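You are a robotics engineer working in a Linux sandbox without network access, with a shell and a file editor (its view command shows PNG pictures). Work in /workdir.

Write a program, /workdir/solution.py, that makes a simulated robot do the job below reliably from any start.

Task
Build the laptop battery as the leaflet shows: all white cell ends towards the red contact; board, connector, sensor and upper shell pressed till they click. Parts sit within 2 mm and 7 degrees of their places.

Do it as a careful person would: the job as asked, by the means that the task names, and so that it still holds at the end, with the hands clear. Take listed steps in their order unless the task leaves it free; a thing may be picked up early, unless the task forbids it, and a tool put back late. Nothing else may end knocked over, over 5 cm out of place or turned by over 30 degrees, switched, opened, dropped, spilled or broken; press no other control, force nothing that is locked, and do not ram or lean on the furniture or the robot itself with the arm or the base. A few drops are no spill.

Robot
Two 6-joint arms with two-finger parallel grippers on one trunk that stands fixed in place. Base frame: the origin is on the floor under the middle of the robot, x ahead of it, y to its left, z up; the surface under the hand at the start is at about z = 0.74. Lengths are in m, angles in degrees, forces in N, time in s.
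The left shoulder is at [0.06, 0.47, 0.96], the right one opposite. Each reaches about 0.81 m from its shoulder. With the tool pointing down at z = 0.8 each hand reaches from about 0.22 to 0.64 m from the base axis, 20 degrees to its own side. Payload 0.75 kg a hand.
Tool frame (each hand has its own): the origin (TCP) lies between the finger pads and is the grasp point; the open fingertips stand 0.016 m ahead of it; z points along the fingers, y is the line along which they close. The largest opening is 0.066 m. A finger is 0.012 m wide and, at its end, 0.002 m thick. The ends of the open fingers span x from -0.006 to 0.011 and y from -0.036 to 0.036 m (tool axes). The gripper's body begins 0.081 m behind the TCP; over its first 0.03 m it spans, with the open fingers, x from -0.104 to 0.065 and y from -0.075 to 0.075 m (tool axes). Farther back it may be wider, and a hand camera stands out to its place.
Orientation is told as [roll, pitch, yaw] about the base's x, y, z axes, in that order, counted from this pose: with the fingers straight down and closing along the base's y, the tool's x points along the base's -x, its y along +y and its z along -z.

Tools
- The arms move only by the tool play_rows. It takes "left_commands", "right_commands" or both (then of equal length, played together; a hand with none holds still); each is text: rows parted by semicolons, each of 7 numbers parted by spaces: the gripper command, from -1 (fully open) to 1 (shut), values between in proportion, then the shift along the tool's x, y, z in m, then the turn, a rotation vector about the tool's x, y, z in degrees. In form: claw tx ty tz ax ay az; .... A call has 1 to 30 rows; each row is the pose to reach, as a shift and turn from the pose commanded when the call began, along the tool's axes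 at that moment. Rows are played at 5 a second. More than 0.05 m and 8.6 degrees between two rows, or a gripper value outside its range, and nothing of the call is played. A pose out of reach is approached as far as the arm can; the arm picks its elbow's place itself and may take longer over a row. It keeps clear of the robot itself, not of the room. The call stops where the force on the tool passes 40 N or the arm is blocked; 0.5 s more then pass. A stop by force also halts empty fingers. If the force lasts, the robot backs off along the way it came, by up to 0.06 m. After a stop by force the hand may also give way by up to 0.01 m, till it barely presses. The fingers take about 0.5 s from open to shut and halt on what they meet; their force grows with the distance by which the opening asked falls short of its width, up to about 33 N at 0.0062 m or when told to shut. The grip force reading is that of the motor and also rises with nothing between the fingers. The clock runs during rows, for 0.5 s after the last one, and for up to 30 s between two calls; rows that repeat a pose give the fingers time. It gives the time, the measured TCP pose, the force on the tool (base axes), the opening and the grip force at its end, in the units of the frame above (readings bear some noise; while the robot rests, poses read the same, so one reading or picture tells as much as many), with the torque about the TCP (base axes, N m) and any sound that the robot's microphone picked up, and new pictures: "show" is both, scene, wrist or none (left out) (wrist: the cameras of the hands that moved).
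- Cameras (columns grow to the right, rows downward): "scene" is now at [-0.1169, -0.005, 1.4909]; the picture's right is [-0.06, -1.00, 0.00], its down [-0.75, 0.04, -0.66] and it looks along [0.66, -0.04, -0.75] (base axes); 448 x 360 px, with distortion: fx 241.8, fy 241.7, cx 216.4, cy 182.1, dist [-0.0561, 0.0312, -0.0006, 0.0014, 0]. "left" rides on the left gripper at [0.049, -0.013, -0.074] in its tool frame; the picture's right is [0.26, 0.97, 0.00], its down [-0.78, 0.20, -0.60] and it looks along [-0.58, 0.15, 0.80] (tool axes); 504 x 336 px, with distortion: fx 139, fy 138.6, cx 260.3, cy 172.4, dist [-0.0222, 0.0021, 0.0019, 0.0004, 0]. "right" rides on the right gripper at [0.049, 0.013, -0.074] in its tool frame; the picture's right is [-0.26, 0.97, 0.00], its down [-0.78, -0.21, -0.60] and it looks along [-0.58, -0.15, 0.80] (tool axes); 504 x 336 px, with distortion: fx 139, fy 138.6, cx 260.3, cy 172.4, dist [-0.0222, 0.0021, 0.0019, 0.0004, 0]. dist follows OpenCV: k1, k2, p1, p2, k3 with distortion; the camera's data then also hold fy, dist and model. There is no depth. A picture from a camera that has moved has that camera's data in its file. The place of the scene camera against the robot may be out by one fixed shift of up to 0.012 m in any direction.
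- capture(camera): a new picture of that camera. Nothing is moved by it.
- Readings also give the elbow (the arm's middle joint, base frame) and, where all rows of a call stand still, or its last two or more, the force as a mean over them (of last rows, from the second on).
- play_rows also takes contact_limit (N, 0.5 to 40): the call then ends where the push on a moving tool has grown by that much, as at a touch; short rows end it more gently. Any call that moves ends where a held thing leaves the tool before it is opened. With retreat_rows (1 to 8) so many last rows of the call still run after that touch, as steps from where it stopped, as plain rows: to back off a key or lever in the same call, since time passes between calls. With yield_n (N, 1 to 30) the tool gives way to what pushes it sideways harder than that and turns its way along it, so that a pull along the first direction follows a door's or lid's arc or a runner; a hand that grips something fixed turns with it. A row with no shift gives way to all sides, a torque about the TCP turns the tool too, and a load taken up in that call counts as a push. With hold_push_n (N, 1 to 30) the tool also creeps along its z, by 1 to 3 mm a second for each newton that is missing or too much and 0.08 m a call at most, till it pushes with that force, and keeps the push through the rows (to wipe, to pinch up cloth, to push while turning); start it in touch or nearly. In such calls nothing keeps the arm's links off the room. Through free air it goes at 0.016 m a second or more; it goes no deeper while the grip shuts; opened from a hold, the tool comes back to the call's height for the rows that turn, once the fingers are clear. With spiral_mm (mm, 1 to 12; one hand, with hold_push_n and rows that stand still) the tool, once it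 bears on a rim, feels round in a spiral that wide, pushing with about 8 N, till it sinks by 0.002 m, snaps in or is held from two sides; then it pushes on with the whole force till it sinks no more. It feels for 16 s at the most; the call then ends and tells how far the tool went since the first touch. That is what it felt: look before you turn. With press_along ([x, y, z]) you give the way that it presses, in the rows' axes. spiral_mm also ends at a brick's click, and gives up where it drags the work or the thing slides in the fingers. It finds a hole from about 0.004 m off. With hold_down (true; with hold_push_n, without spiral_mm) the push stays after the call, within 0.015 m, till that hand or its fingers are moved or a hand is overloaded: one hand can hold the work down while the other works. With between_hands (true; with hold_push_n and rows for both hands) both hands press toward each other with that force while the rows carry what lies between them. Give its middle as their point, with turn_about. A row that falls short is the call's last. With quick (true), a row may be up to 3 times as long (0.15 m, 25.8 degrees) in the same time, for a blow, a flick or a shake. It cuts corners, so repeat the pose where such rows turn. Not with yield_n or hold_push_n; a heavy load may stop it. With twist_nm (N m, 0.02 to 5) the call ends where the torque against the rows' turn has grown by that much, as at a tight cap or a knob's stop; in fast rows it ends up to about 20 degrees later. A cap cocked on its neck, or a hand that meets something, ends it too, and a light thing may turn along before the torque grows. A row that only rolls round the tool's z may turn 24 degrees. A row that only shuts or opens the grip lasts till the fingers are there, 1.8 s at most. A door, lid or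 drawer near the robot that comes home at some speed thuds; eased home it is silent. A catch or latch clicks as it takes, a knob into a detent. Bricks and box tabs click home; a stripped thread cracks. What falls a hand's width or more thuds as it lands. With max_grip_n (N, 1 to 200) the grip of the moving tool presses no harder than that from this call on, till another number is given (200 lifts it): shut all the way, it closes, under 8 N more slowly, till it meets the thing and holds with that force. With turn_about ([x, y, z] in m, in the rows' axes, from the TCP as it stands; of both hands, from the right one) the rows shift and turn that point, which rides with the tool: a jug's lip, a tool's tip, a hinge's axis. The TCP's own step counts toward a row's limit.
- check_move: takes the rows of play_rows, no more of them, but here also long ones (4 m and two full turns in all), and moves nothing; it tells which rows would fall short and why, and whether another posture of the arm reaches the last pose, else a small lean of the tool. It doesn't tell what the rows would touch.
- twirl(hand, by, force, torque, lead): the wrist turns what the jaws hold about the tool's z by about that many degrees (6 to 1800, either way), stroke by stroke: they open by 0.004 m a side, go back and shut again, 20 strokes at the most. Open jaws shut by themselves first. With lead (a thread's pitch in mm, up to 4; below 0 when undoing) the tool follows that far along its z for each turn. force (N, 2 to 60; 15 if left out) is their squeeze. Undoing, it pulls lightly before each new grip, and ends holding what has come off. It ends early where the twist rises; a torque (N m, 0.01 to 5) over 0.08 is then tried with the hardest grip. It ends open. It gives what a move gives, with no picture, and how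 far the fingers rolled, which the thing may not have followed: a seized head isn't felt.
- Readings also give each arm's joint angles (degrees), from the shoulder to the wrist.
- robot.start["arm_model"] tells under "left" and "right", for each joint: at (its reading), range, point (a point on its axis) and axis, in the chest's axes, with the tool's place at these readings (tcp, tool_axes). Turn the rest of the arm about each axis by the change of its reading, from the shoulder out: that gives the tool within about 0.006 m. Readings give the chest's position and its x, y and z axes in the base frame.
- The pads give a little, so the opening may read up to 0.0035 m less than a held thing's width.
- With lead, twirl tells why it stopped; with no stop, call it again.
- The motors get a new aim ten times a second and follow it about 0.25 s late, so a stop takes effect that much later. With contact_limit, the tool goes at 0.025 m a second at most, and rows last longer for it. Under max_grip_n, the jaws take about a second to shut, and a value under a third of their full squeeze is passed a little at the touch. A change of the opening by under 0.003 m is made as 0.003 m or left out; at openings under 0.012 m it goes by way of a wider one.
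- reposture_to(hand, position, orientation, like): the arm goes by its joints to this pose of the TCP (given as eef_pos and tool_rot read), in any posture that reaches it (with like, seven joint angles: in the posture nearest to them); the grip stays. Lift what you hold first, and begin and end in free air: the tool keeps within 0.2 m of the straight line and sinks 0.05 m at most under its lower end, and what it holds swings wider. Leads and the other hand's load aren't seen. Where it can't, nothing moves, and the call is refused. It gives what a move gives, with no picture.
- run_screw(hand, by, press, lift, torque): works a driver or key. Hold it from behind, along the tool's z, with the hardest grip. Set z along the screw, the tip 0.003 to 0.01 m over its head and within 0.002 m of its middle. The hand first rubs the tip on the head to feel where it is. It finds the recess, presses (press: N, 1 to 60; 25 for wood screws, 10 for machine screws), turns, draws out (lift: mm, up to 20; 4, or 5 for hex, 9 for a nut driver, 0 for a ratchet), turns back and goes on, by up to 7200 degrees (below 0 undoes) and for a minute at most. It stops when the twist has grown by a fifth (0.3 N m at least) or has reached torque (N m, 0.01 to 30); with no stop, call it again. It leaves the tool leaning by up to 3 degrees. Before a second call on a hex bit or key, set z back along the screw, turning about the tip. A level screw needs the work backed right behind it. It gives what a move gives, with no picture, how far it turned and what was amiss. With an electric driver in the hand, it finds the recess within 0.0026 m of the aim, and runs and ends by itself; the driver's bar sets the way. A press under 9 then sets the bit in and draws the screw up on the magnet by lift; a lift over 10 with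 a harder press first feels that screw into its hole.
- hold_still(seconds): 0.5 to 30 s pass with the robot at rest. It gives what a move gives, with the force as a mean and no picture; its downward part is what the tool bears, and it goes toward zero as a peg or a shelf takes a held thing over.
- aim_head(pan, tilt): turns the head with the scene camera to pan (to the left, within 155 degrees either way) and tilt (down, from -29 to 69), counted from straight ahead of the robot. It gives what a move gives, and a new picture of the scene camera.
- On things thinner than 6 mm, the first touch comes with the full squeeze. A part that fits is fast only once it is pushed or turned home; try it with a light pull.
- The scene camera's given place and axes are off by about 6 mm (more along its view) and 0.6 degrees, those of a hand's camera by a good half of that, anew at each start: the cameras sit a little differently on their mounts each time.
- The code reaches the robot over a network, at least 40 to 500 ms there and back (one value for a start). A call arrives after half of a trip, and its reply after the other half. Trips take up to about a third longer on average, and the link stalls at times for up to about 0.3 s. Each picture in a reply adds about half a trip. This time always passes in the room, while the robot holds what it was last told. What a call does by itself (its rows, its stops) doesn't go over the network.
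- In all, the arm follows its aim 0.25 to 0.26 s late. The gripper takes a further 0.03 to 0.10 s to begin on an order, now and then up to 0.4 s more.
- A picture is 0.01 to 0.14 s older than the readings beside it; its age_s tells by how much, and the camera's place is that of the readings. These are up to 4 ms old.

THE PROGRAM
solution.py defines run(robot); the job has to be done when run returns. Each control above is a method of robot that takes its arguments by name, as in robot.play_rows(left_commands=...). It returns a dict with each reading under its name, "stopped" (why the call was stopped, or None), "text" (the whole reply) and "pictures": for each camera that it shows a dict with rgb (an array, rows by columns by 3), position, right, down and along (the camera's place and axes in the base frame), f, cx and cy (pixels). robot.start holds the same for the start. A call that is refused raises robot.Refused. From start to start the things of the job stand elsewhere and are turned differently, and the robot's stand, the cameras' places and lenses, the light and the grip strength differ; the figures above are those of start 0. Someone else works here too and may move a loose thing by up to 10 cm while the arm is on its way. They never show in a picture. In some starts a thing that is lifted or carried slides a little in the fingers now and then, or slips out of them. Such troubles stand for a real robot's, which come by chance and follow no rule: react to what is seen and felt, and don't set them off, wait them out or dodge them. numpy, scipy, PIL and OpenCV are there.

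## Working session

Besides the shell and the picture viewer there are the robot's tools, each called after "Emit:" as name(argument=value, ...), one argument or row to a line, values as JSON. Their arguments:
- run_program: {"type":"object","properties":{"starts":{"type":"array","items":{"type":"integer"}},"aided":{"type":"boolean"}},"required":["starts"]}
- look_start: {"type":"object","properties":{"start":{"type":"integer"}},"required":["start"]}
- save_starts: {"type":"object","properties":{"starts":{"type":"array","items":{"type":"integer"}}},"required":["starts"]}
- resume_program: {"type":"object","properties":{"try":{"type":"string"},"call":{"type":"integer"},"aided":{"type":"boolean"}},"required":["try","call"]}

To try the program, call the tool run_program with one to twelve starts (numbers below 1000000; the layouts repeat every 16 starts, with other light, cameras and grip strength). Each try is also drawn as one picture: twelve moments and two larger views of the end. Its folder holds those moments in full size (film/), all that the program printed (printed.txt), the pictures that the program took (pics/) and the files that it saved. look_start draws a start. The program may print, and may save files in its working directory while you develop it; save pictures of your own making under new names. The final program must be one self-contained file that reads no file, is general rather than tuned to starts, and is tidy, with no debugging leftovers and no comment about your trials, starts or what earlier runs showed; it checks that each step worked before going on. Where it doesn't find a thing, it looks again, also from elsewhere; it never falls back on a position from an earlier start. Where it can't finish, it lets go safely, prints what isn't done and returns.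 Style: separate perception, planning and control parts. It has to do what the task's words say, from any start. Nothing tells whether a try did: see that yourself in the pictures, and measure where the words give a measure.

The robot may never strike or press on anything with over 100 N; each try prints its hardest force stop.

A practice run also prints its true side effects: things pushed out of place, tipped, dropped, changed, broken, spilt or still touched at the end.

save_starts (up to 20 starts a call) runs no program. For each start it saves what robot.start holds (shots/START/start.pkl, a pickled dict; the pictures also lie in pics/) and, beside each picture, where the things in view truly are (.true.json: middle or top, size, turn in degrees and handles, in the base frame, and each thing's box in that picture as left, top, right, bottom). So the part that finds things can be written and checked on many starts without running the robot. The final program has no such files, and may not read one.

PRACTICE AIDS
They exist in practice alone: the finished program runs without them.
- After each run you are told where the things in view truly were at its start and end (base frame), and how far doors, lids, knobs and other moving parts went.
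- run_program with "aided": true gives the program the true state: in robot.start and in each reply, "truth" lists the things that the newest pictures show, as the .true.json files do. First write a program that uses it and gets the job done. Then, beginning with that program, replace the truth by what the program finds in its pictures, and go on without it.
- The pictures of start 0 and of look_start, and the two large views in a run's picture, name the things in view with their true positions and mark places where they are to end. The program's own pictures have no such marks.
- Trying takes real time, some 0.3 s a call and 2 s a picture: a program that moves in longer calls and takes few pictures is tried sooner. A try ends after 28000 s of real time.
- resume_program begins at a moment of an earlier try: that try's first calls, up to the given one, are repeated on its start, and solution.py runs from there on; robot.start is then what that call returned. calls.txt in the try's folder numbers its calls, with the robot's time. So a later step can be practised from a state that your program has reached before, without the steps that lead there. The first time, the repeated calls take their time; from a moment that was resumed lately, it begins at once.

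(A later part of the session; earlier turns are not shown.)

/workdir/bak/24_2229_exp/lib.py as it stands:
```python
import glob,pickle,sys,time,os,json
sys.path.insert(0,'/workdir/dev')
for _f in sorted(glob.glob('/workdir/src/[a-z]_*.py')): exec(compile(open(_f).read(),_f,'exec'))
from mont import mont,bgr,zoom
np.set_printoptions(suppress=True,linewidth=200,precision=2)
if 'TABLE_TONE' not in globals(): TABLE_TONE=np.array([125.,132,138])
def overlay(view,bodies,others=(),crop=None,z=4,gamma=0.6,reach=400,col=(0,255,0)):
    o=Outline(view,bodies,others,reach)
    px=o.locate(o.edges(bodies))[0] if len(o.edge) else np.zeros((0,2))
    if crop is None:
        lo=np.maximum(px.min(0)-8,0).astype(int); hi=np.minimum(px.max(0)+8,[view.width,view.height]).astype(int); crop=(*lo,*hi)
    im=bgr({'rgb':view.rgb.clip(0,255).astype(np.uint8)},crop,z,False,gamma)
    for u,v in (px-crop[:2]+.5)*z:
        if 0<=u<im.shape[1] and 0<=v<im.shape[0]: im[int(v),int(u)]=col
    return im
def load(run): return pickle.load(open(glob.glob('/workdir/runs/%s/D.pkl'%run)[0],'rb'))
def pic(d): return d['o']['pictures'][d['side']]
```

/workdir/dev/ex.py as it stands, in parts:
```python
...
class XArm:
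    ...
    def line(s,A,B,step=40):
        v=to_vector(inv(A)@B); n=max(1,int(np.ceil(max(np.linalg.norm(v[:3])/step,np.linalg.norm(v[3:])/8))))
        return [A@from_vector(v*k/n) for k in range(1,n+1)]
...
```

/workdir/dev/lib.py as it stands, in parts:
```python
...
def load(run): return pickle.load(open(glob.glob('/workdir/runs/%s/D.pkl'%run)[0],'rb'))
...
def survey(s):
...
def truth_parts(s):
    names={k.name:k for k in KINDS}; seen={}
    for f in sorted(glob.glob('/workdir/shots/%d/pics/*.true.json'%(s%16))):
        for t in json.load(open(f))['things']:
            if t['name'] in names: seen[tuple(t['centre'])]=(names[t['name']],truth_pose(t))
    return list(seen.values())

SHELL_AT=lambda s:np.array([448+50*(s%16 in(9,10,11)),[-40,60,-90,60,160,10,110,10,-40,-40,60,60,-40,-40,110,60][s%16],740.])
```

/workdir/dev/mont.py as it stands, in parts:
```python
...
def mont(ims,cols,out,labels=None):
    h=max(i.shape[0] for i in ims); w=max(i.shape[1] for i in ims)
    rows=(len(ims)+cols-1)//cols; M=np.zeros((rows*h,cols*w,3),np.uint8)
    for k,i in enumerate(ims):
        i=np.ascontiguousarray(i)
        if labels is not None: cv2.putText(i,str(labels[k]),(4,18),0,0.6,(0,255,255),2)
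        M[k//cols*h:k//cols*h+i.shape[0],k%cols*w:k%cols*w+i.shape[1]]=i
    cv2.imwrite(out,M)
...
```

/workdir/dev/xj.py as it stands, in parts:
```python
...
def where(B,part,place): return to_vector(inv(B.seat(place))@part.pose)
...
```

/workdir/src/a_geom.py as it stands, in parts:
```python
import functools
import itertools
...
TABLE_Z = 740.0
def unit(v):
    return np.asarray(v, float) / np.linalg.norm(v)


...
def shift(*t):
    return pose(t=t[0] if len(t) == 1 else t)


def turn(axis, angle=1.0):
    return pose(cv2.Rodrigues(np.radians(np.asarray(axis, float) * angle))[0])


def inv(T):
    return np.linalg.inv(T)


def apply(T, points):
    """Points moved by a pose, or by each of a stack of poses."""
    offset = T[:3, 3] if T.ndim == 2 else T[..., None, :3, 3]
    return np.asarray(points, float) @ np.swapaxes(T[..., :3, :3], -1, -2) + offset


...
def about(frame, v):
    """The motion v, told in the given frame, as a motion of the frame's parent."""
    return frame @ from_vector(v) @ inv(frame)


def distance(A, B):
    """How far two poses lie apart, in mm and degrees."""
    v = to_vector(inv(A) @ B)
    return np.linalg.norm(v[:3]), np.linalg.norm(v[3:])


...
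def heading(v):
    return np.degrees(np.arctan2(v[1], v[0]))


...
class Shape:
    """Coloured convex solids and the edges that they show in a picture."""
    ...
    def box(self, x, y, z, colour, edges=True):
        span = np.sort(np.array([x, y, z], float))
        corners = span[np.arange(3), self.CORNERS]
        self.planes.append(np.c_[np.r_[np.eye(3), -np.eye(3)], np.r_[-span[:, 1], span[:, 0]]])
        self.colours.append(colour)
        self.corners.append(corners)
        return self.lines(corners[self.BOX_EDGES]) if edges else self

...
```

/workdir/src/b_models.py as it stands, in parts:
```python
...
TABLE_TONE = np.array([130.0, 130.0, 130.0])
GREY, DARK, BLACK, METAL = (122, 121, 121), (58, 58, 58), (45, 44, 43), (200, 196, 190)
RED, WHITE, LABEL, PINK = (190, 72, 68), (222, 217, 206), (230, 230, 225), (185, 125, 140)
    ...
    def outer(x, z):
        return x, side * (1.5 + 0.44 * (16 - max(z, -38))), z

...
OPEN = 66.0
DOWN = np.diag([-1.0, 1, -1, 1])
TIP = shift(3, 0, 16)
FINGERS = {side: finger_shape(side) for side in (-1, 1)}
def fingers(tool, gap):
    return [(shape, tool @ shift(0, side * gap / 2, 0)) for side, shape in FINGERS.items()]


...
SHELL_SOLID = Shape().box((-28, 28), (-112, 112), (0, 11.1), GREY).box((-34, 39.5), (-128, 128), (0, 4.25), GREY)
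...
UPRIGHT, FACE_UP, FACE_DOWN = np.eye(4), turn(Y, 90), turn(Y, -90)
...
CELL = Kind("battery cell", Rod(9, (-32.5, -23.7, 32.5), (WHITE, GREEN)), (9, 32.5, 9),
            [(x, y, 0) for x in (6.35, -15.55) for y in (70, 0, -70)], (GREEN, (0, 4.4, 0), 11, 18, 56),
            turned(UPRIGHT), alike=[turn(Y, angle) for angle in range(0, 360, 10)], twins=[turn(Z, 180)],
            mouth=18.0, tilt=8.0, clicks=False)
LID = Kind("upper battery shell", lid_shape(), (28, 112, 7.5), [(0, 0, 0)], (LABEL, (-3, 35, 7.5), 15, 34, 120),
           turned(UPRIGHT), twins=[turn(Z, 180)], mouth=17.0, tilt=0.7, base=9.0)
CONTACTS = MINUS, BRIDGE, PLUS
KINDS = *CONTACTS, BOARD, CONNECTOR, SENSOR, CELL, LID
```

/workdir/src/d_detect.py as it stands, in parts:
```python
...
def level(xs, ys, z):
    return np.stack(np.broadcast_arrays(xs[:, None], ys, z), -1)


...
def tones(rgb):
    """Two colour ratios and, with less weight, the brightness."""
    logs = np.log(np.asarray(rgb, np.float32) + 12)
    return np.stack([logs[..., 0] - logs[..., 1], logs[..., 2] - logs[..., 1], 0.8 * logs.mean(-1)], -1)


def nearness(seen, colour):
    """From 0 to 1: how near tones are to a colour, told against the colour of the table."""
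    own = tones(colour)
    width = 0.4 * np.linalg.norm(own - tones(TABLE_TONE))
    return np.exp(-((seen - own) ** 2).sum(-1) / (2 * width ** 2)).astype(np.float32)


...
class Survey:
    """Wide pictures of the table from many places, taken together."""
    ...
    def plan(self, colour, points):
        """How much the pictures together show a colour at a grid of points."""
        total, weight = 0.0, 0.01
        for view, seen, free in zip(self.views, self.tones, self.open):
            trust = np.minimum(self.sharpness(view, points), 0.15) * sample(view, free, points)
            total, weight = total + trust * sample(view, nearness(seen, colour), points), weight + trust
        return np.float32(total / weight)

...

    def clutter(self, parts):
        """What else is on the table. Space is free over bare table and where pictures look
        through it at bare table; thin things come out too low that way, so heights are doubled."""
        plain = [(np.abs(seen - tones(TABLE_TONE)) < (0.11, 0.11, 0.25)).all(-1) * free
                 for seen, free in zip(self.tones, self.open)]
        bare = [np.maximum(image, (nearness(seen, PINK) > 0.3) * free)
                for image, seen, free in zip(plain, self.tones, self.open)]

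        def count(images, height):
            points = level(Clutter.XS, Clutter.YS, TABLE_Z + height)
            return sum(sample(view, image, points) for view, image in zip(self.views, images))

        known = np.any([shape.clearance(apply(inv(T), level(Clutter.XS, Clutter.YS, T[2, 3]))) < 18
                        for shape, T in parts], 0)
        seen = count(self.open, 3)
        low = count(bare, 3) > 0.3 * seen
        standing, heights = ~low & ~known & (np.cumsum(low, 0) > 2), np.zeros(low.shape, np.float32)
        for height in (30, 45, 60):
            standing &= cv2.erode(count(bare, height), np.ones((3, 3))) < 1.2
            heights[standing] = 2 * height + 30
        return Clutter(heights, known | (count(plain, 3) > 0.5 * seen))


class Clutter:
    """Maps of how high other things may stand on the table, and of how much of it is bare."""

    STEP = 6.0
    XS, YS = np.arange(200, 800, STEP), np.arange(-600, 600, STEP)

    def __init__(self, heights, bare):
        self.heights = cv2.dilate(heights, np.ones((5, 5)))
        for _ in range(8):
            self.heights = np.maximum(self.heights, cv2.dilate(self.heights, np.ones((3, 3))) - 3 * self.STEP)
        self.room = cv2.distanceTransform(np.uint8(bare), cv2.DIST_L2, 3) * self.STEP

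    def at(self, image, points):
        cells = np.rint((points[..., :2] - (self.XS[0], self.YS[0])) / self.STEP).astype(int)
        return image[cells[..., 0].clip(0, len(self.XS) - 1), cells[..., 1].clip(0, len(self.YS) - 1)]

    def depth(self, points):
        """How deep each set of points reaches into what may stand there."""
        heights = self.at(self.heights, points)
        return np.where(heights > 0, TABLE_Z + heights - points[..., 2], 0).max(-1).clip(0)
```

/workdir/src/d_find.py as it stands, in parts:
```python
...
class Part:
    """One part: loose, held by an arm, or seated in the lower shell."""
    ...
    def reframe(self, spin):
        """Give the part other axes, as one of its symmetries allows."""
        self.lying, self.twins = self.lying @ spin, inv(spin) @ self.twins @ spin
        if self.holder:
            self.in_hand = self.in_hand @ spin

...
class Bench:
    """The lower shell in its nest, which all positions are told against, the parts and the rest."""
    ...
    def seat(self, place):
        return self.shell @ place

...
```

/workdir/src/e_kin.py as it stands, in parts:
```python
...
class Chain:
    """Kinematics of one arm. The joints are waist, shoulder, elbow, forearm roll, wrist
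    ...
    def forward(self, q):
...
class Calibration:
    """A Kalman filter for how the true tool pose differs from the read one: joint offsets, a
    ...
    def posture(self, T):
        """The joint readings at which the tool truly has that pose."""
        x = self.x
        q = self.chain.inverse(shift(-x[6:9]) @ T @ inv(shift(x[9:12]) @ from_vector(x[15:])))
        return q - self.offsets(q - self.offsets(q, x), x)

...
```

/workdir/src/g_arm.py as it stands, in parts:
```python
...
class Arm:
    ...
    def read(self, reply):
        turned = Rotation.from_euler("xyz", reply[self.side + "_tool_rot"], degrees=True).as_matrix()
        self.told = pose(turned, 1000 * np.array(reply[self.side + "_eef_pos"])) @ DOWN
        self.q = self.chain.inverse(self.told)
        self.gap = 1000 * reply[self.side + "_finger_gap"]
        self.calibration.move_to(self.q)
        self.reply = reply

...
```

```bash
cd /workdir && python3 - <<'EOF'
p='src/d_find.py'; s=open(p).read()
s=s.replace("self.lying, self.twins = self.lying @ spin, inv(spin) @ self.twins @ spin","self.lying = self.lying @ spin")
open(p,'w').write(s)
EOF
cat > src/f_plan.py <<'EOF'
# ======================================================================================
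# Planning: grasps, room for the hand, and ways through the air
# ======================================================================================

FINGER_POINTS = np.array([(x, y, z) for z in (16, 13, 10, 6, 1, -6, -16, -32, -55)
                          for x in np.linspace(max(-2.1 - 0.37 * (16 - z), -25.6), 7.8 + 0.22 * (16 - z), 3)
                          for y in (0.1 + 0.102 * (16 - z), 1.5 + 0.44 * (16 - max(z, -38)))])
BODY = Shape().box((-104, 68), (-75, 75), (-125, -79), BLACK).box((-45, 45), (-45, 45), (-240, -111), BLACK)
BODY_POINTS = np.array([(x, y, -79) for x in np.linspace(-104, 68, 8) for y in np.linspace(-75, 75, 7)]
                       + [(x, y, -125) for x in (-104, -18, 68) for y in (-75, 0, 75)]
                       + [(x, y, z) for x in (-45, 45) for y in (-45, 45) for z in (-170, -240)])


def finger_cloud(openings):
    """The points of both fingers, for each opening."""
    one = FINGER_POINTS + np.multiply.outer(np.asarray(openings, float) / 2, Y)[..., None, :]
    return np.concatenate([one, one * [1, -1, 1]], -2)


def hand_cloud(opening):
    return np.r_[finger_cloud(opening), BODY_POINTS]


def clearance(points, solids):
    """The least distance of each set of points from (shape, pose) solids, up to 30 mm."""
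    flat = points.reshape(-1, 3)
    least = np.full(len(flat), 30.0)
    for shape, T in solids:
        corners = apply(T, np.concatenate(shape.corners))
        near = np.flatnonzero(flat[:, 2] < corners[:, 2].max() + 30)
        near = near[((flat[near] > corners.min(0) - 30) & (flat[near] < corners.max(0) + 30)).all(1)]
        if len(near):
            least[near] = np.minimum(least[near], shape.clearance(apply(inv(T), flat[near])))
    return least.reshape(points.shape[:-1]).min(-1)


def pointing(tip, yaw=0.0, lean=0.0, towards=0.0):
    """The tool pose with the fingertips at a place, pointing down and, by lean, towards a heading."""
    return shift(tip) @ turn(Z, towards) @ turn(Y, -lean) @ turn(Z, yaw - towards) @ DOWN @ inv(TIP)


def drawn_back(tool, way):
    return tool @ shift(0, 0, -way)


def spread_for(width):
    """The opening with which fingers come to a part of that width."""
    return np.minimum(width + 12, OPEN)


def loosened(kind, width):
    """The opening with which fingers leave a part."""
    return np.minimum(width + (4 if kind is CELL else 9), OPEN)


def hands_apart(tool, width, tools, widths):
    """How much room a hand leaves each of some others on one part, while either is open."""
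    room = np.full(len(tools), np.inf)
    for opening, openings in (width, spread_for(widths)), (spread_for(width), widths):
        theirs, mine = inv(tool) @ tools, inv(tools) @ tool
        bodies = np.minimum(BODY.clearance(apply(theirs, BODY_POINTS)), BODY.clearance(apply(mine, BODY_POINTS)))
        room = np.minimum(room, bodies.min(1) / 3 - 3)
        for points, gap in ((apply(theirs, finger_cloud(openings)), opening),
                            (apply(mine, finger_cloud(opening)), openings[:, None])):
            room = np.minimum(room, BODY.clearance(points).min(1) - 6)
            points[..., 1] = np.abs(points[..., 1]) - gap / 2
            room = np.minimum(room, FINGERS[1].clearance(points).min(1))
    return room


class Grasp(collections.namedtuple("Grasp", "arm tool width")):
    """An arm's hold on a part: the tool's pose in the part's frame and the width in the fingers."""


class Grasps:
    """All ways to hold a kind of part, with a cost for being off the middle or aslant."""

    def __init__(self, kind):
        half, found = kind.half, []
        for close, entry, side in itertools.product(range(3), range(3), (-1, 1)):
            if close == entry or half[close] > 29 or (kind in (CELL, LID) and (close, entry, side) != (0, 2, 1)):
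                continue
            along = 3 - close - entry
            last = half[along] - 5
            offsets = [0, -last, last] if last < 15 else np.arange(-(last // 10), last // 10 + 1) * 10
            across, normal = np.eye(3)[close], side * np.eye(3)[entry]
            for lean, offset, flip in itertools.product(range(-40, 41, 10), offsets, (-1, 1)):
                corner = 5 * abs(np.sin(np.radians(lean)))
                depth = min({CELL: 12.0, LID: 9.0}.get(kind, 7.0), 2 * half[entry] - corner)
                ahead = apply(turn(across, lean), -normal)
                tip = normal * (half[entry] - depth) + offset * np.eye(3)[along]
                axes = np.c_[np.cross(flip * across, ahead), flip * across, ahead]
                cost = (lean / (35 if half[entry] > 4 else 25)) ** 2 + 2 * (offset / (half[along] + 15)) ** 2
                found.append((pose(axes, tip) @ inv(TIP), 2 * half[close], cost))
        self.tools, self.widths, self.costs = map(np.array, zip(*found))
        self.spun = kind.alike[:, None] @ self.tools

    def passing(self, tool, width):
        """For each grasp: the cost of taking the part over with it from a hand that holds it so,
        and the tool pose for that."""
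        spun = self.spun[::1 + len(self.spun) // 20]
        apart = np.degrees(np.arccos((spun[..., :3, 2] @ tool[:3, 2]).clip(-1, 1)))
        able = (apart > 65) & (apart < 135) & (np.linalg.norm((spun @ TIP - tool @ TIP)[..., :3, 3], axis=-1) > 5)
        room = np.zeros(able.shape)
        room[able] = hands_apart(tool, width, spun[able], np.broadcast_to(self.widths, able.shape)[able])
        cost = np.where(room > 1, 2 / room.clip(1, 6) + ((apart - 95) / 50) ** 2, np.inf)
        return cost.min(0), spun[cost.argmin(0), np.arange(len(self.tools))]

    @functools.lru_cache(maxsize=None)
    def passing_from(self, index):
        return self.passing(self.tools[index], self.widths[index])


GRASPS = {kind: Grasps(kind) for kind in KINDS}


class Entry:
    """The way of a part into its seat with one end, the toe, ahead of the other, the heel."""

    State = collections.namedtuple("State", "toe heel back across")

    def __init__(self, kind, seat, end):
        self.kind, self.seat, self.end = kind, seat, end
        self.toe, self.heel = (shift(0, side * kind.half[1], -kind.half[2]) for side in (end, -end))
        self.rise = 2 * kind.half[1] * np.sin(np.radians(kind.tilt))
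        self.ahead, self.aside = end * seat[:3, 1], seat[:3, 0]
        self.last = 5.0 if kind is CELL else 0.0

    def pose(self, height, tilt=0.0, back=0.0, across=0.0, yaw=0.0):
        """The part with its toe that far over, behind and beside its place, and a share of the tilt."""
        tilted = about(self.toe, [0, 0, 0, -self.end * tilt * self.kind.tilt, 0, 0])
        return self.seat @ shift(across, -self.end * back, height) @ tilted @ turn(Z, yaw)

    def state(self, T):
        toe, heel = ((inv(self.seat @ point) @ T @ point)[:3, 3] for point in (self.toe, self.heel))
        return self.State(toe[2], heel[2], -self.end * toe[1], toe[0])


class Planner:
    """Plans within what the bench knows."""

    HAND_OVER, FEW = 2.0, 14

    def __init__(self, bench, arms):
        self.bench, self.arms = bench, arms

    def other(self, arm):
        return self.arms[1] if arm is self.arms[0] else self.arms[0]

    def stand_cost(self, arm, tools, openings, but=None):
        """What it costs to have the tool at a stack of poses; infinite where it cannot be."""
        cost, able = np.full(tools.shape[:-2], np.inf), tools[..., 2, 2] < -0.66
        margin = np.zeros(able.shape)
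        margin[able] = np.minimum(arm.calibration.margin(tools[able]),
                                  arm.calibration.margin(drawn_back(tools[able], 35)) + 1)
        able &= margin > 2.5
        if able.any():
            solids, chosen = self.bench.solids(but), tools[able]
            tips, body = apply(chosen, finger_cloud(np.broadcast_to(openings, able.shape)[able])), apply(chosen, BODY_POINTS)
            beside = clearance(tips, solids)
            over = np.minimum(clearance(body, solids), body[..., 2].min(1) - TABLE_Z)
            cost[able] = np.where((tips[..., 2].min(1) > TABLE_Z - 3) & (beside > 0.2) & (over > 6),
                                  2 / (1 + np.abs(beside)) ** 2 + 8 / over.clip(1) + 4 / margin[able]
                                  + 3 * (1 + chosen[:, 2, 2]) + 0.1 * self.bench.clutter.depth(body), np.inf)
        return cost

    def pick_costs(self, arm, part):
        """For each symmetry and grasp; a grasp like one that has failed costs more."""
        grasps = GRASPS[part.kind]
        tools = part.lying @ grasps.spun
        cost = self.stand_cost(arm, tools, spread_for(grasps.widths), part) + grasps.costs
        for failed in part.failed:
            cost += 2 * np.exp(-np.linalg.norm((tools - failed)[..., :3, :] / (0.6, 0.6, 0.6, 20), axis=(2, 3)))
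        return cost

    def place_costs(self, arm, part, place, tools, widths):
        """For each end that may lead, each symmetry and each of the tool poses."""
        kind, costs = part.kind, []
        tools = np.where((widths < 2 * kind.half[0] + 1)[:, None, None], kind.alike[:, None] @ tools, np.eye(4))
        entries = [Entry(kind, self.bench.seat(place), end) for end in (1, -1)]
        home = self.stand_cost(arm, entries[0].pose(entries[0].last) @ tools, loosened(kind, widths), part)
        for entry in entries:
            costs.append(np.full(home.shape, np.inf))
            able = np.isfinite(home)
            leading = entry.pose(max(kind.mouth - entry.rise, 0), 1, 1.5) @ tools[able]
            costs[-1][able] = 0.6 * home[able] + 0.4 * self.stand_cost(
                arm, leading, np.broadcast_to(widths, able.shape)[able], part)
        return np.array(costs)

    def entry(self, part, place):
        """The cost, the symmetry and the way for putting a part in as it is held; or None."""
        costs = self.place_costs(part.holder, part, place, inv(part.in_hand)[None], np.array([part.width]))[..., 0]
        end, spin = np.unravel_index(costs.argmin(), costs.shape)
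        if np.isfinite(costs.min()):
            return costs.min(), inv(part.kind.alike[spin]), Entry(part.kind, self.bench.seat(place), (1, -1)[end])

    def holds(self, part, place):
        """The cost and the series of grasps that bring a part to its place, with up to two
        hand-overs; the first is the one that it is held by, if it is held. None if there is none."""
        grasps, plans, starts = GRASPS[part.kind], [], []
        ends = {arm: self.place_costs(arm, part, place, grasps.tools, grasps.widths).min((0, 1)) + 2 * grasps.costs
                for arm in self.arms}
        if part.holder:
            grasp = Grasp(part.holder, inv(part.in_hand), part.width)
            starts.append((0.0, grasp, UPRIGHT, lambda: grasps.passing(grasp.tool, grasp.width)))
            direct = self.entry(part, place)
            plans += [(direct[0], [grasp])] if direct else []
        else:
            for arm in self.arms:
                costs = self.pick_costs(arm, part)
                spins, costs = part.kind.alike[costs.argmin(0)], costs.min(0)
                for k in {*self.cheapest(costs), *self.cheapest(costs + ends[arm])[:1]}:
                    grasp = Grasp(arm, spins[k] @ grasps.tools[k], grasps.widths[k])
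                    starts.append((costs[k], grasp, spins[k], functools.partial(grasps.passing_from, k)))
                    plans.append((costs[k] + ends[arm][k], [grasp]))
        plans = [min(plans, key=lambda plan: plan[0], default=(np.inf, None))]
        for start, grasp, spin, passing in sorted(starts, key=lambda start: start[0]):
            giver, taker, start = grasp.arm, self.other(grasp.arm), start + self.HAND_OVER
            if start + min(ends[taker].min(), self.HAND_OVER + ends[giver].min()) >= plans[-1][0]:
                continue
            onward, tools = passing()
            options = [(start + (onward + ends[taker])[k], k, None) for k in self.cheapest(onward + ends[taker])[:3]]
            for last in self.cheapest(ends[giver]) if part.kind is not CELL else ():
                if start + self.HAND_OVER + ends[giver][last] < plans[-1][0]:
                    via = onward + grasps.costs + grasps.passing_from(last)[0]
                    options += [(start + self.HAND_OVER + via[k] + ends[giver][last], k, last) for k in self.cheapest(via)[:2]]
            for cost, k, last in sorted(options, key=lambda option: option[0]):
                series = [grasp, Grasp(taker, spin @ tools[k], grasps.widths[k])]
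                series += [] if last is None else [Grasp(giver, spin @ grasps.tools[last], grasps.widths[last])]
                if cost < plans[-1][0] and all(self.meeting(*pair) is not None for pair in zip(series, series[1:])):
                    plans.append((cost, series))
        return plans[-1] if np.isfinite(plans[-1][0]) else None

    def cheapest(self, costs):
        order = np.argsort(costs)[:self.FEW]
        return order[np.isfinite(costs[order])].tolist()

    @functools.cached_property
    def trial_poses(self):
        chance, poses = np.random.default_rng(0), np.tile(np.eye(4), (20000, 1, 1))
        poses[:, :3, :3] = Rotation.random(len(poses), chance).as_matrix()
        poses[:, :3, 3] = chance.uniform((330, -50, 830), (420, 50, 980), (len(poses), 3))
        return poses

    def meeting(self, giving, taking):
        """A pose in the air for a part, at which both hands can hold it; or None."""
        poses = self.trial_poses
        for grasp in giving, taking:
            ahead = poses[:, :3, :3] @ grasp.tool[:3, 2]
            poses = poses[(ahead[:, 2] < -0.2) & (ahead[:, 1] * grasp.arm.sign < -0.3)]
        cost = 0.008 * poses[:, 2, 3]
        for grasp in giving, taking:
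            tools, calibration = poses @ grasp.tool, grasp.arm.calibration
            margin = np.minimum(calibration.margin(tools), calibration.margin(drawn_back(tools, 60)))
            able = (margin > 6) & (apply(tools, BODY_POINTS[[0, 6, 49, 55, 56, 58, 62, 64]])[..., 2].min(1) > TABLE_Z + 50)
            cost += np.where(able, 10 / margin.clip(1) + (1 + tools[:, 2, 2]) ** 2 + np.abs(tools[:, 0, 2] - 0.2), np.inf)
        return poses[cost.argmin()] if np.isfinite(cost).any() else None

    def route(self, arm, goal):
        """Joint postures from where the arm is to a pose, on the lowest way that clears everything."""
        ends = arm.q, arm.calibration.posture(goal)
        held = [part for part in self.bench.parts if part.holder is arm]
        cloud = np.concatenate([hand_cloud(arm.opening)] + [
            apply(part.in_hand, np.concatenate([part.kind.corners * (1, k, 1) for k in (1, 0.6, 0.2)])) for part in held])
        other, best = self.other(arm), None
        for height in (0, 70, 110, 160, 220) if self.bench.clutter else (220,):
            vias = [ends[0], *(self.raised(arm, q, height) for q in ends), ends[1]]
            path = np.concatenate([self.joint_steps(arm, a, b) for a, b in zip(vias, vias[1:]) if a is not b])
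            if not self.bench.clutter:
                return path
            points = apply(arm.calibration.tool(np.r_[[ends[0]], path]), cloud)
            room = np.min([clearance(points, self.bench.solids() + other.solids()), points[..., 2].min(1) - TABLE_Z,
                           30 - self.bench.clutter.depth(points)], 0)
            tips = points[:, 0]
            way = [np.linalg.norm(tips - tips[k], axis=1) for k in (0, -1)]
            wanted = np.min([np.full(len(room), 28), room[0] - 3 + 0.2 * way[0], room[-1] - 3 + 0.2 * way[1]], 0)
            lack = (wanted - room).max()
            if lack <= 0:
                return path
            if best is None or lack < best[0] - 1:
                best = lack, path
        return best[1]

    @staticmethod
    def raised(arm, q, height):
        """The posture with the fingertips at least that high over the table."""
        tool = arm.calibration.tool(q)
        lift = TABLE_Z + height - (tool @ TIP)[2, 3]
        if lift <= 0:
            return q
        inward = unit((arm.chain.shoulder - tool[:3, 3]) * (1, 1, 0))
        tools = np.array([shift(lift * Z + way * inward) @ tool for way in range(0, 100, 5)])
        return arm.calibration.posture(tools[arm.calibration.margin(tools).clip(max=4).argmax()]).clip(Chain.LOW, Chain.HIGH)

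    @staticmethod
    def joint_steps(arm, a, b):
        sweep = arm.chain.forward(a + np.linspace(0, 1, 13)[:, None] * (b - a))
        length, angle = np.sum([distance(A, B) for A, B in zip(sweep, sweep[1:])], 0)
        count = int(max(length / 36, angle / 7.5)) + 1
        return a + np.linspace(0, 1, count + 1)[1:, None] * (b - a)
EOF
sed -i 's/^import functools/import collections\nimport functools/' src/a_geom.py
cat >> dev/lib.py <<'EOF'
class FakeArm:
    def __init__(s,side):
        s.side,s.sign=side,1 if side=='left' else -1; s.chain=Chain([60,470*s.sign,960]); s.calibration=Calibration(s.chain); s.opening=66
        s.q=s.calibration.posture(pointing([300,380*s.sign,1010],-30*s.sign))
    def solids(s): return []
    tool=property(lambda s:s.calibration.tool(s.q))
def describe(T):
    return 'lean %.0f'%np.degrees(np.arccos(-T[2,2]))
EOF
cat > dev/plan1.py <<'EOF'
from lib import *
for s in map(int,sys.argv[1:]):
    B=Bench(); B.shell=shift(SHELL_AT(s)); B.parts=[Part(k,T) for k,T in truth_parts(s)]
    f='/tmp/clut%d.pkl'%(s%16)
    if s%16<12:
        if not os.path.exists(f):
            D,V,S=survey(16+s%16); off=D['shell'][:3,3]-SHELL_AT(s)
            for v in V+[S]:
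                v.pose=shift(-off)@v.pose
                if v.tool is not None: v.tool=shift(-off)@v.tool
            c=Survey(V+[S],[]).clutter(B.solids()); pickle.dump(c.__dict__,open(f,'wb'))
        B.clutter=Clutter.__new__(Clutter); B.clutter.__dict__=pickle.load(open(f,'rb'))
    else: B.clutter=Clutter(np.zeros((100,200),np.float32),np.ones((100,200)))
    arms=[FakeArm('left'),FakeArm('right')]; P=Planner(B,arms); line=[]; t=time.time()
    for kind in KINDS:
        for place in kind.places:
            loose=[p for p in B.parts if p.kind is kind and p.place is None]
            if not loose: continue
            plans=[(P.holds(p,place),p) for p in loose[:1 if kind is not CELL else 6]]; ok=[x for x in plans if x[0]]
            if not ok: line.append(kind.name[:3]+':NONE'); p=loose[0]
            else:
                (c,series),p=min(ok,key=lambda x:x[0][0]); g=series[0]; T=p.lying@g.tool
                d=B.clutter.depth(apply(T,BODY_POINTS))
                line.append('%s:%s %.1f%s'%(kind.name.split()[-1][:3] if kind not in CONTACTS else kind.name[:2],''.join(g.arm.side[0] for g in series),c,'!%d'%d if d>0 else ''))
            p.place=place; p.lying=B.seat(place)
    print(s,'%.0fs'%(time.time()-t),' '.join(line),flush=True)
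EOF
(dev/py dev/plan1.py 0 1 2 3 4 5 6 7 > /tmp/a.txt 2>&1 &  dev/py dev/plan1.py 8 9 10 11 12 13 14 15 > /tmp/b.txt 2>&1; wait); cat /tmp/a.txt /tmp/b.txt
```

```text
0 15s min:NONE br:r 1.8 br:r 1.1 pl:r 1.0 boa:rl 4.4 con:rlr 5.7 sen:rlr 10.1!9 bat:NONE cel:r 1.5 bat:NONE cel:l 1.7 cel:lr 6.4 bat:NONE she:r 8.7!4
1 12s mi:lrl 8.2 bri:NONE br:r 3.6 pl:r 1.2 boa:rl 5.8 con:rl 4.2 sen:rlr 8.8 bat:NONE cel:l 1.5 bat:NONE cel:l 1.4 cel:l 2.8!5 cel:l 4.2!5 she:l 4.4
2 7s mi:r 2.6 br:r 1.2 br:r 1.0 pl:r 1.0 boa:rlr 6.9 con:rlr 8.2 sen:lr 3.9 bat:NONE cel:r 1.3 bat:NONE cel:r 1.9 cel:lr 14.3!89 bat:NONE she:r 2.1
3 5s mi:lrl 8.3 bri:NONE br:r 3.6 pl:r 1.2 con:NONE con:rl 4.4 sen:rlr 8.2 bat:NONE cel:l 1.5 bat:NONE cel:l 1.4 cel:l 1.6 cel:l 3.4 she:l 14.0!77
4 15s mi:l 2.4 br:lrl 7.5 br:lrl 7.5 pl:lrl 9.5 boa:rl 9.6!58 con:lrl 6.0 sen:rl 4.4 bat:NONE cel:l 1.3 bat:NONE cel:l 2.4 cel:l 2.7!1 bat:NONE she:l 0.9
5 6s min:NONE bri:NONE br:r 1.4 pl:r 1.0 boa:rl 4.0 con:rlr 6.0 sen:rlr 7.9 bat:NONE cel:l 2.2 bat:NONE cel:l 1.5 cel:lr 6.2 cel:lr 11.0!59 she:l 4.6
6 5s mi:l 3.0 br:lrl 7.8 br:lrl 7.9 pl:r 2.0 boa:rl 4.0 con:lrl 9.9!11 sen:rl 5.3 bat:NONE cel:l 1.3 bat:NONE cel:l 1.4 cel:l 4.0!13 cel:l 6.4!46 she:l 7.1!49
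7 4s mi:lrl 14.1!42 bri:NONE br:r 1.4 pl:r 1.0 boa:rl 4.0 con:rlr 7.0 sen:rlr 8.3 bat:NONE cel:l 2.2 bat:NONE cel:l 1.6 cel:l 2.4 cel:lr 5.1 upp:NONE
8 14s min:NONE br:r 1.8 br:r 1.1 pl:r 1.0 boa:rl 4.4 con:rlr 6.7!0 sen:rlr 10.4 bat:NONE cel:r 1.5 bat:NONE cel:l 1.6 cel:r 1.8 cel:lr 10.7!57 upp:NONE
9 7s min:NONE br:r 4.1 br:r 1.4 pl:r 1.0 boa:rl 10.2!25 con:lr 3.8 sen:rlr 8.4 bat:NONE cel:r 2.2 bat:NONE bat:NONE cel:r 3.4 cel:lr 9.9!47 upp:NONE
10 7s min:NONE bri:NONE bri:NONE pl:r 1.8 boa:rl 4.2 con:lr 7.4 sen:lr 6.9 bat:NONE cel:l 2.2 bat:NONE cel:l 1.5 cel:l 1.9 bat:NONE upp:NONE
11 7s mi:lrl 9.7 bri:NONE bri:NONE pl:r 1.8 boa:rl 6.6!11 con:lr 6.6 sen:rlr 9.8 bat:NONE cel:l 2.3 bat:NONE cel:l 1.6 cel:rl 4.9 bat:NONE she:l 7.1
/workdir/src/d_detect.py:202: RuntimeWarning: overflow encountered in multiply
  self.room = cv2.distanceTransform(np.uint8(bare), cv2.DIST_L2, 3) * self.STEP
12 5s min:NONE br:r 1.8 br:r 1.1 pl:r 1.0 boa:rl 4.5 con:rlr 5.8 sen:rlr 8.5 bat:NONE cel:r 1.8 bat:NONE cel:l 1.7 cel:lr 4.4 cel:lr 5.1 she:r 3.7
13 4s min:NONE br:r 1.8 br:r 1.1 pl:r 1.0 boa:rl 4.8 con:rlr 6.4 sen:rlr 7.9 bat:NONE cel:r 1.5 bat:NONE cel:l 1.6 cel:r 1.7 cel:lr 4.7 she:r 4.4
14 11s mi:lrl 6.8 br:lrl 7.8 br:lrl 7.3 pl:r 2.0 boa:rl 3.8 con:rl 4.3 bat:NONE cel:l 1.3 cel:l 2.7 cel:l 1.4 cel:l 1.5 cel:l 1.7 she:l 5.3
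15 6s mi:lrl 7.8 br:lrl 9.9 br:r 3.6 pl:r 1.2 boa:rl 4.1 con:rl 4.2 sen:lr 6.1 bat:NONE cel:l 1.5 bat:NONE cel:l 1.4 cel:l 1.5 cel:l 3.2 upp:NONE
```

```bash
cd /workdir && python3 - <<'EOF'
p='src/d_detect.py'; s=open(p).read()
i=s.index('    def clutter(self, parts):'); j=s.index('class Clutter')
s=s[:i]+'''    def clutter(self, parts):
        """What else is on the table. Space is free over bare table and where pictures look through
        it at bare table; a thing is taken to be no higher than it is near its far edge."""
        plain = [(np.abs(seen - tones(TABLE_TONE)) < (0.09, 0.09, 0.2)).all(-1) * free
                 for seen, free in zip(self.tones, self.open)]
        bare = [np.maximum(image, (nearness(seen, PINK) > 0.3) * free)
                for image, seen, free in zip(plain, self.tones, self.open)]

        def share(images, height):
            points = level(Clutter.XS, Clutter.YS, TABLE_Z + height)
            shown, seen = (sum(map(sample, self.views, each, itertools.repeat(points))) for each in (images, self.open))
            return shown / (seen + 0.1)

        known = np.any([shape.clearance(apply(inv(T), level(Clutter.XS, Clutter.YS, T[2, 3]))) < 18
                        for shape, T in parts], 0)
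        low = share(bare, 3) > 0.35
        standing, heights = ~low & ~known & (np.cumsum(low, 0) > 2), np.zeros(low.shape, np.float32)
        for height in range(15, 150, 15):
            standing &= cv2.erode(share(bare, height), np.ones((3, 3))) < 0.35
            heights[standing] = height + 20
        run = limit = np.zeros(len(Clutter.YS))
        for row in heights[::-1]:
            run = np.where(row > 0, run + 1, 0)
            limit = np.where(run <= 3, np.maximum(limit * (run > 1), row), limit)
            np.minimum(row, limit, out=row)
        return Clutter(heights, known | (share(plain, 3) > 0.45))


'''+s[j:]
open(p,'w').write(s)
EOF
cat > dev/t.py <<'EOF'
from lib import *
ims=[]
for s in (16,18,19,25,27,22):
    D,V,S=survey(s); sv=Survey(V+[S],[]); t=time.time(); off=D['shell'][:3,3]-SHELL_AT(s)
    C=sv.clutter([(k.solid,shift(off)@T) for k,T in truth_parts(s)]+[(SHELL_SOLID,D['shell'])]); H=C.heights.clip(0)
    im=cv2.applyColorMap((H[::-1,::-1]*1.4).astype(np.uint8),cv2.COLORMAP_JET); im[(C.room[::-1,::-1]>0)&(H[::-1,::-1]==0)]=(60,60,60); im=cv2.resize(im,None,fx=3,fy=3,interpolation=0)
    for k,T in truth_parts(s): cv2.circle(im,(int((600-T[1,3]-off[1])/2),int((800-T[0,3]-off[0])/2)),4,(255,255,255),-1)
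    ims.append(im)
mont(ims,2,'v/a.png',[16,18,19,25,27,22])
EOF
dev/py dev/t.py
```

```text
(no output)
```

View /workdir/v/a.png

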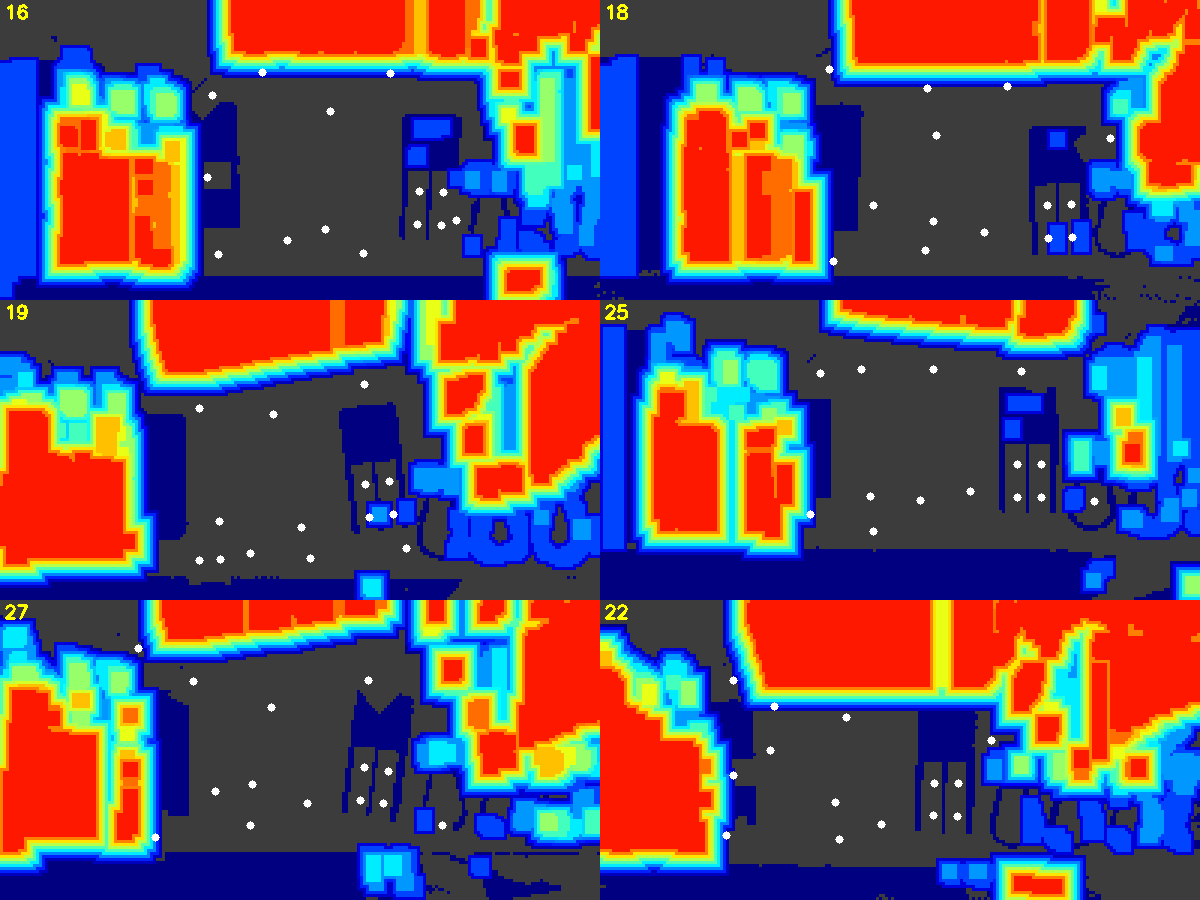

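```bash
cd /workdir && python3 - <<'EOF'
p='src/d_detect.py'; s=open(p).read()
i=s.index('        standing, heights = ~low'); j=s.index('        return Clutter(heights')
s=s[:i]+'''        standing, heights = ~low & ~known & (np.cumsum(low, 0) > 2), np.zeros(low.shape, np.float32)
        flat = cv2.erode(np.uint8(standing & (np.cumsum(low[::-1], 0)[::-1] > 12)), np.ones((15, 15)))
        flat = cv2.dilate(flat, np.ones((25, 25))) > 0
        for height in range(15, 120, 15):
            standing &= cv2.erode(share(bare, height), np.ones((3, 3))) < 0.35
            heights[standing] = 1.5 * height + 10
            standing &= ~flat
'''+s[j:]
s=s.replace("it at bare table; a thing is taken to be no higher than it is near its far edge.","it at bare table. That makes thin things too low, and wide ones that hide nothing too high.")
open(p,'w').write(s)
EOF
dev/py dev/t.py
```

```text
(no output)
```

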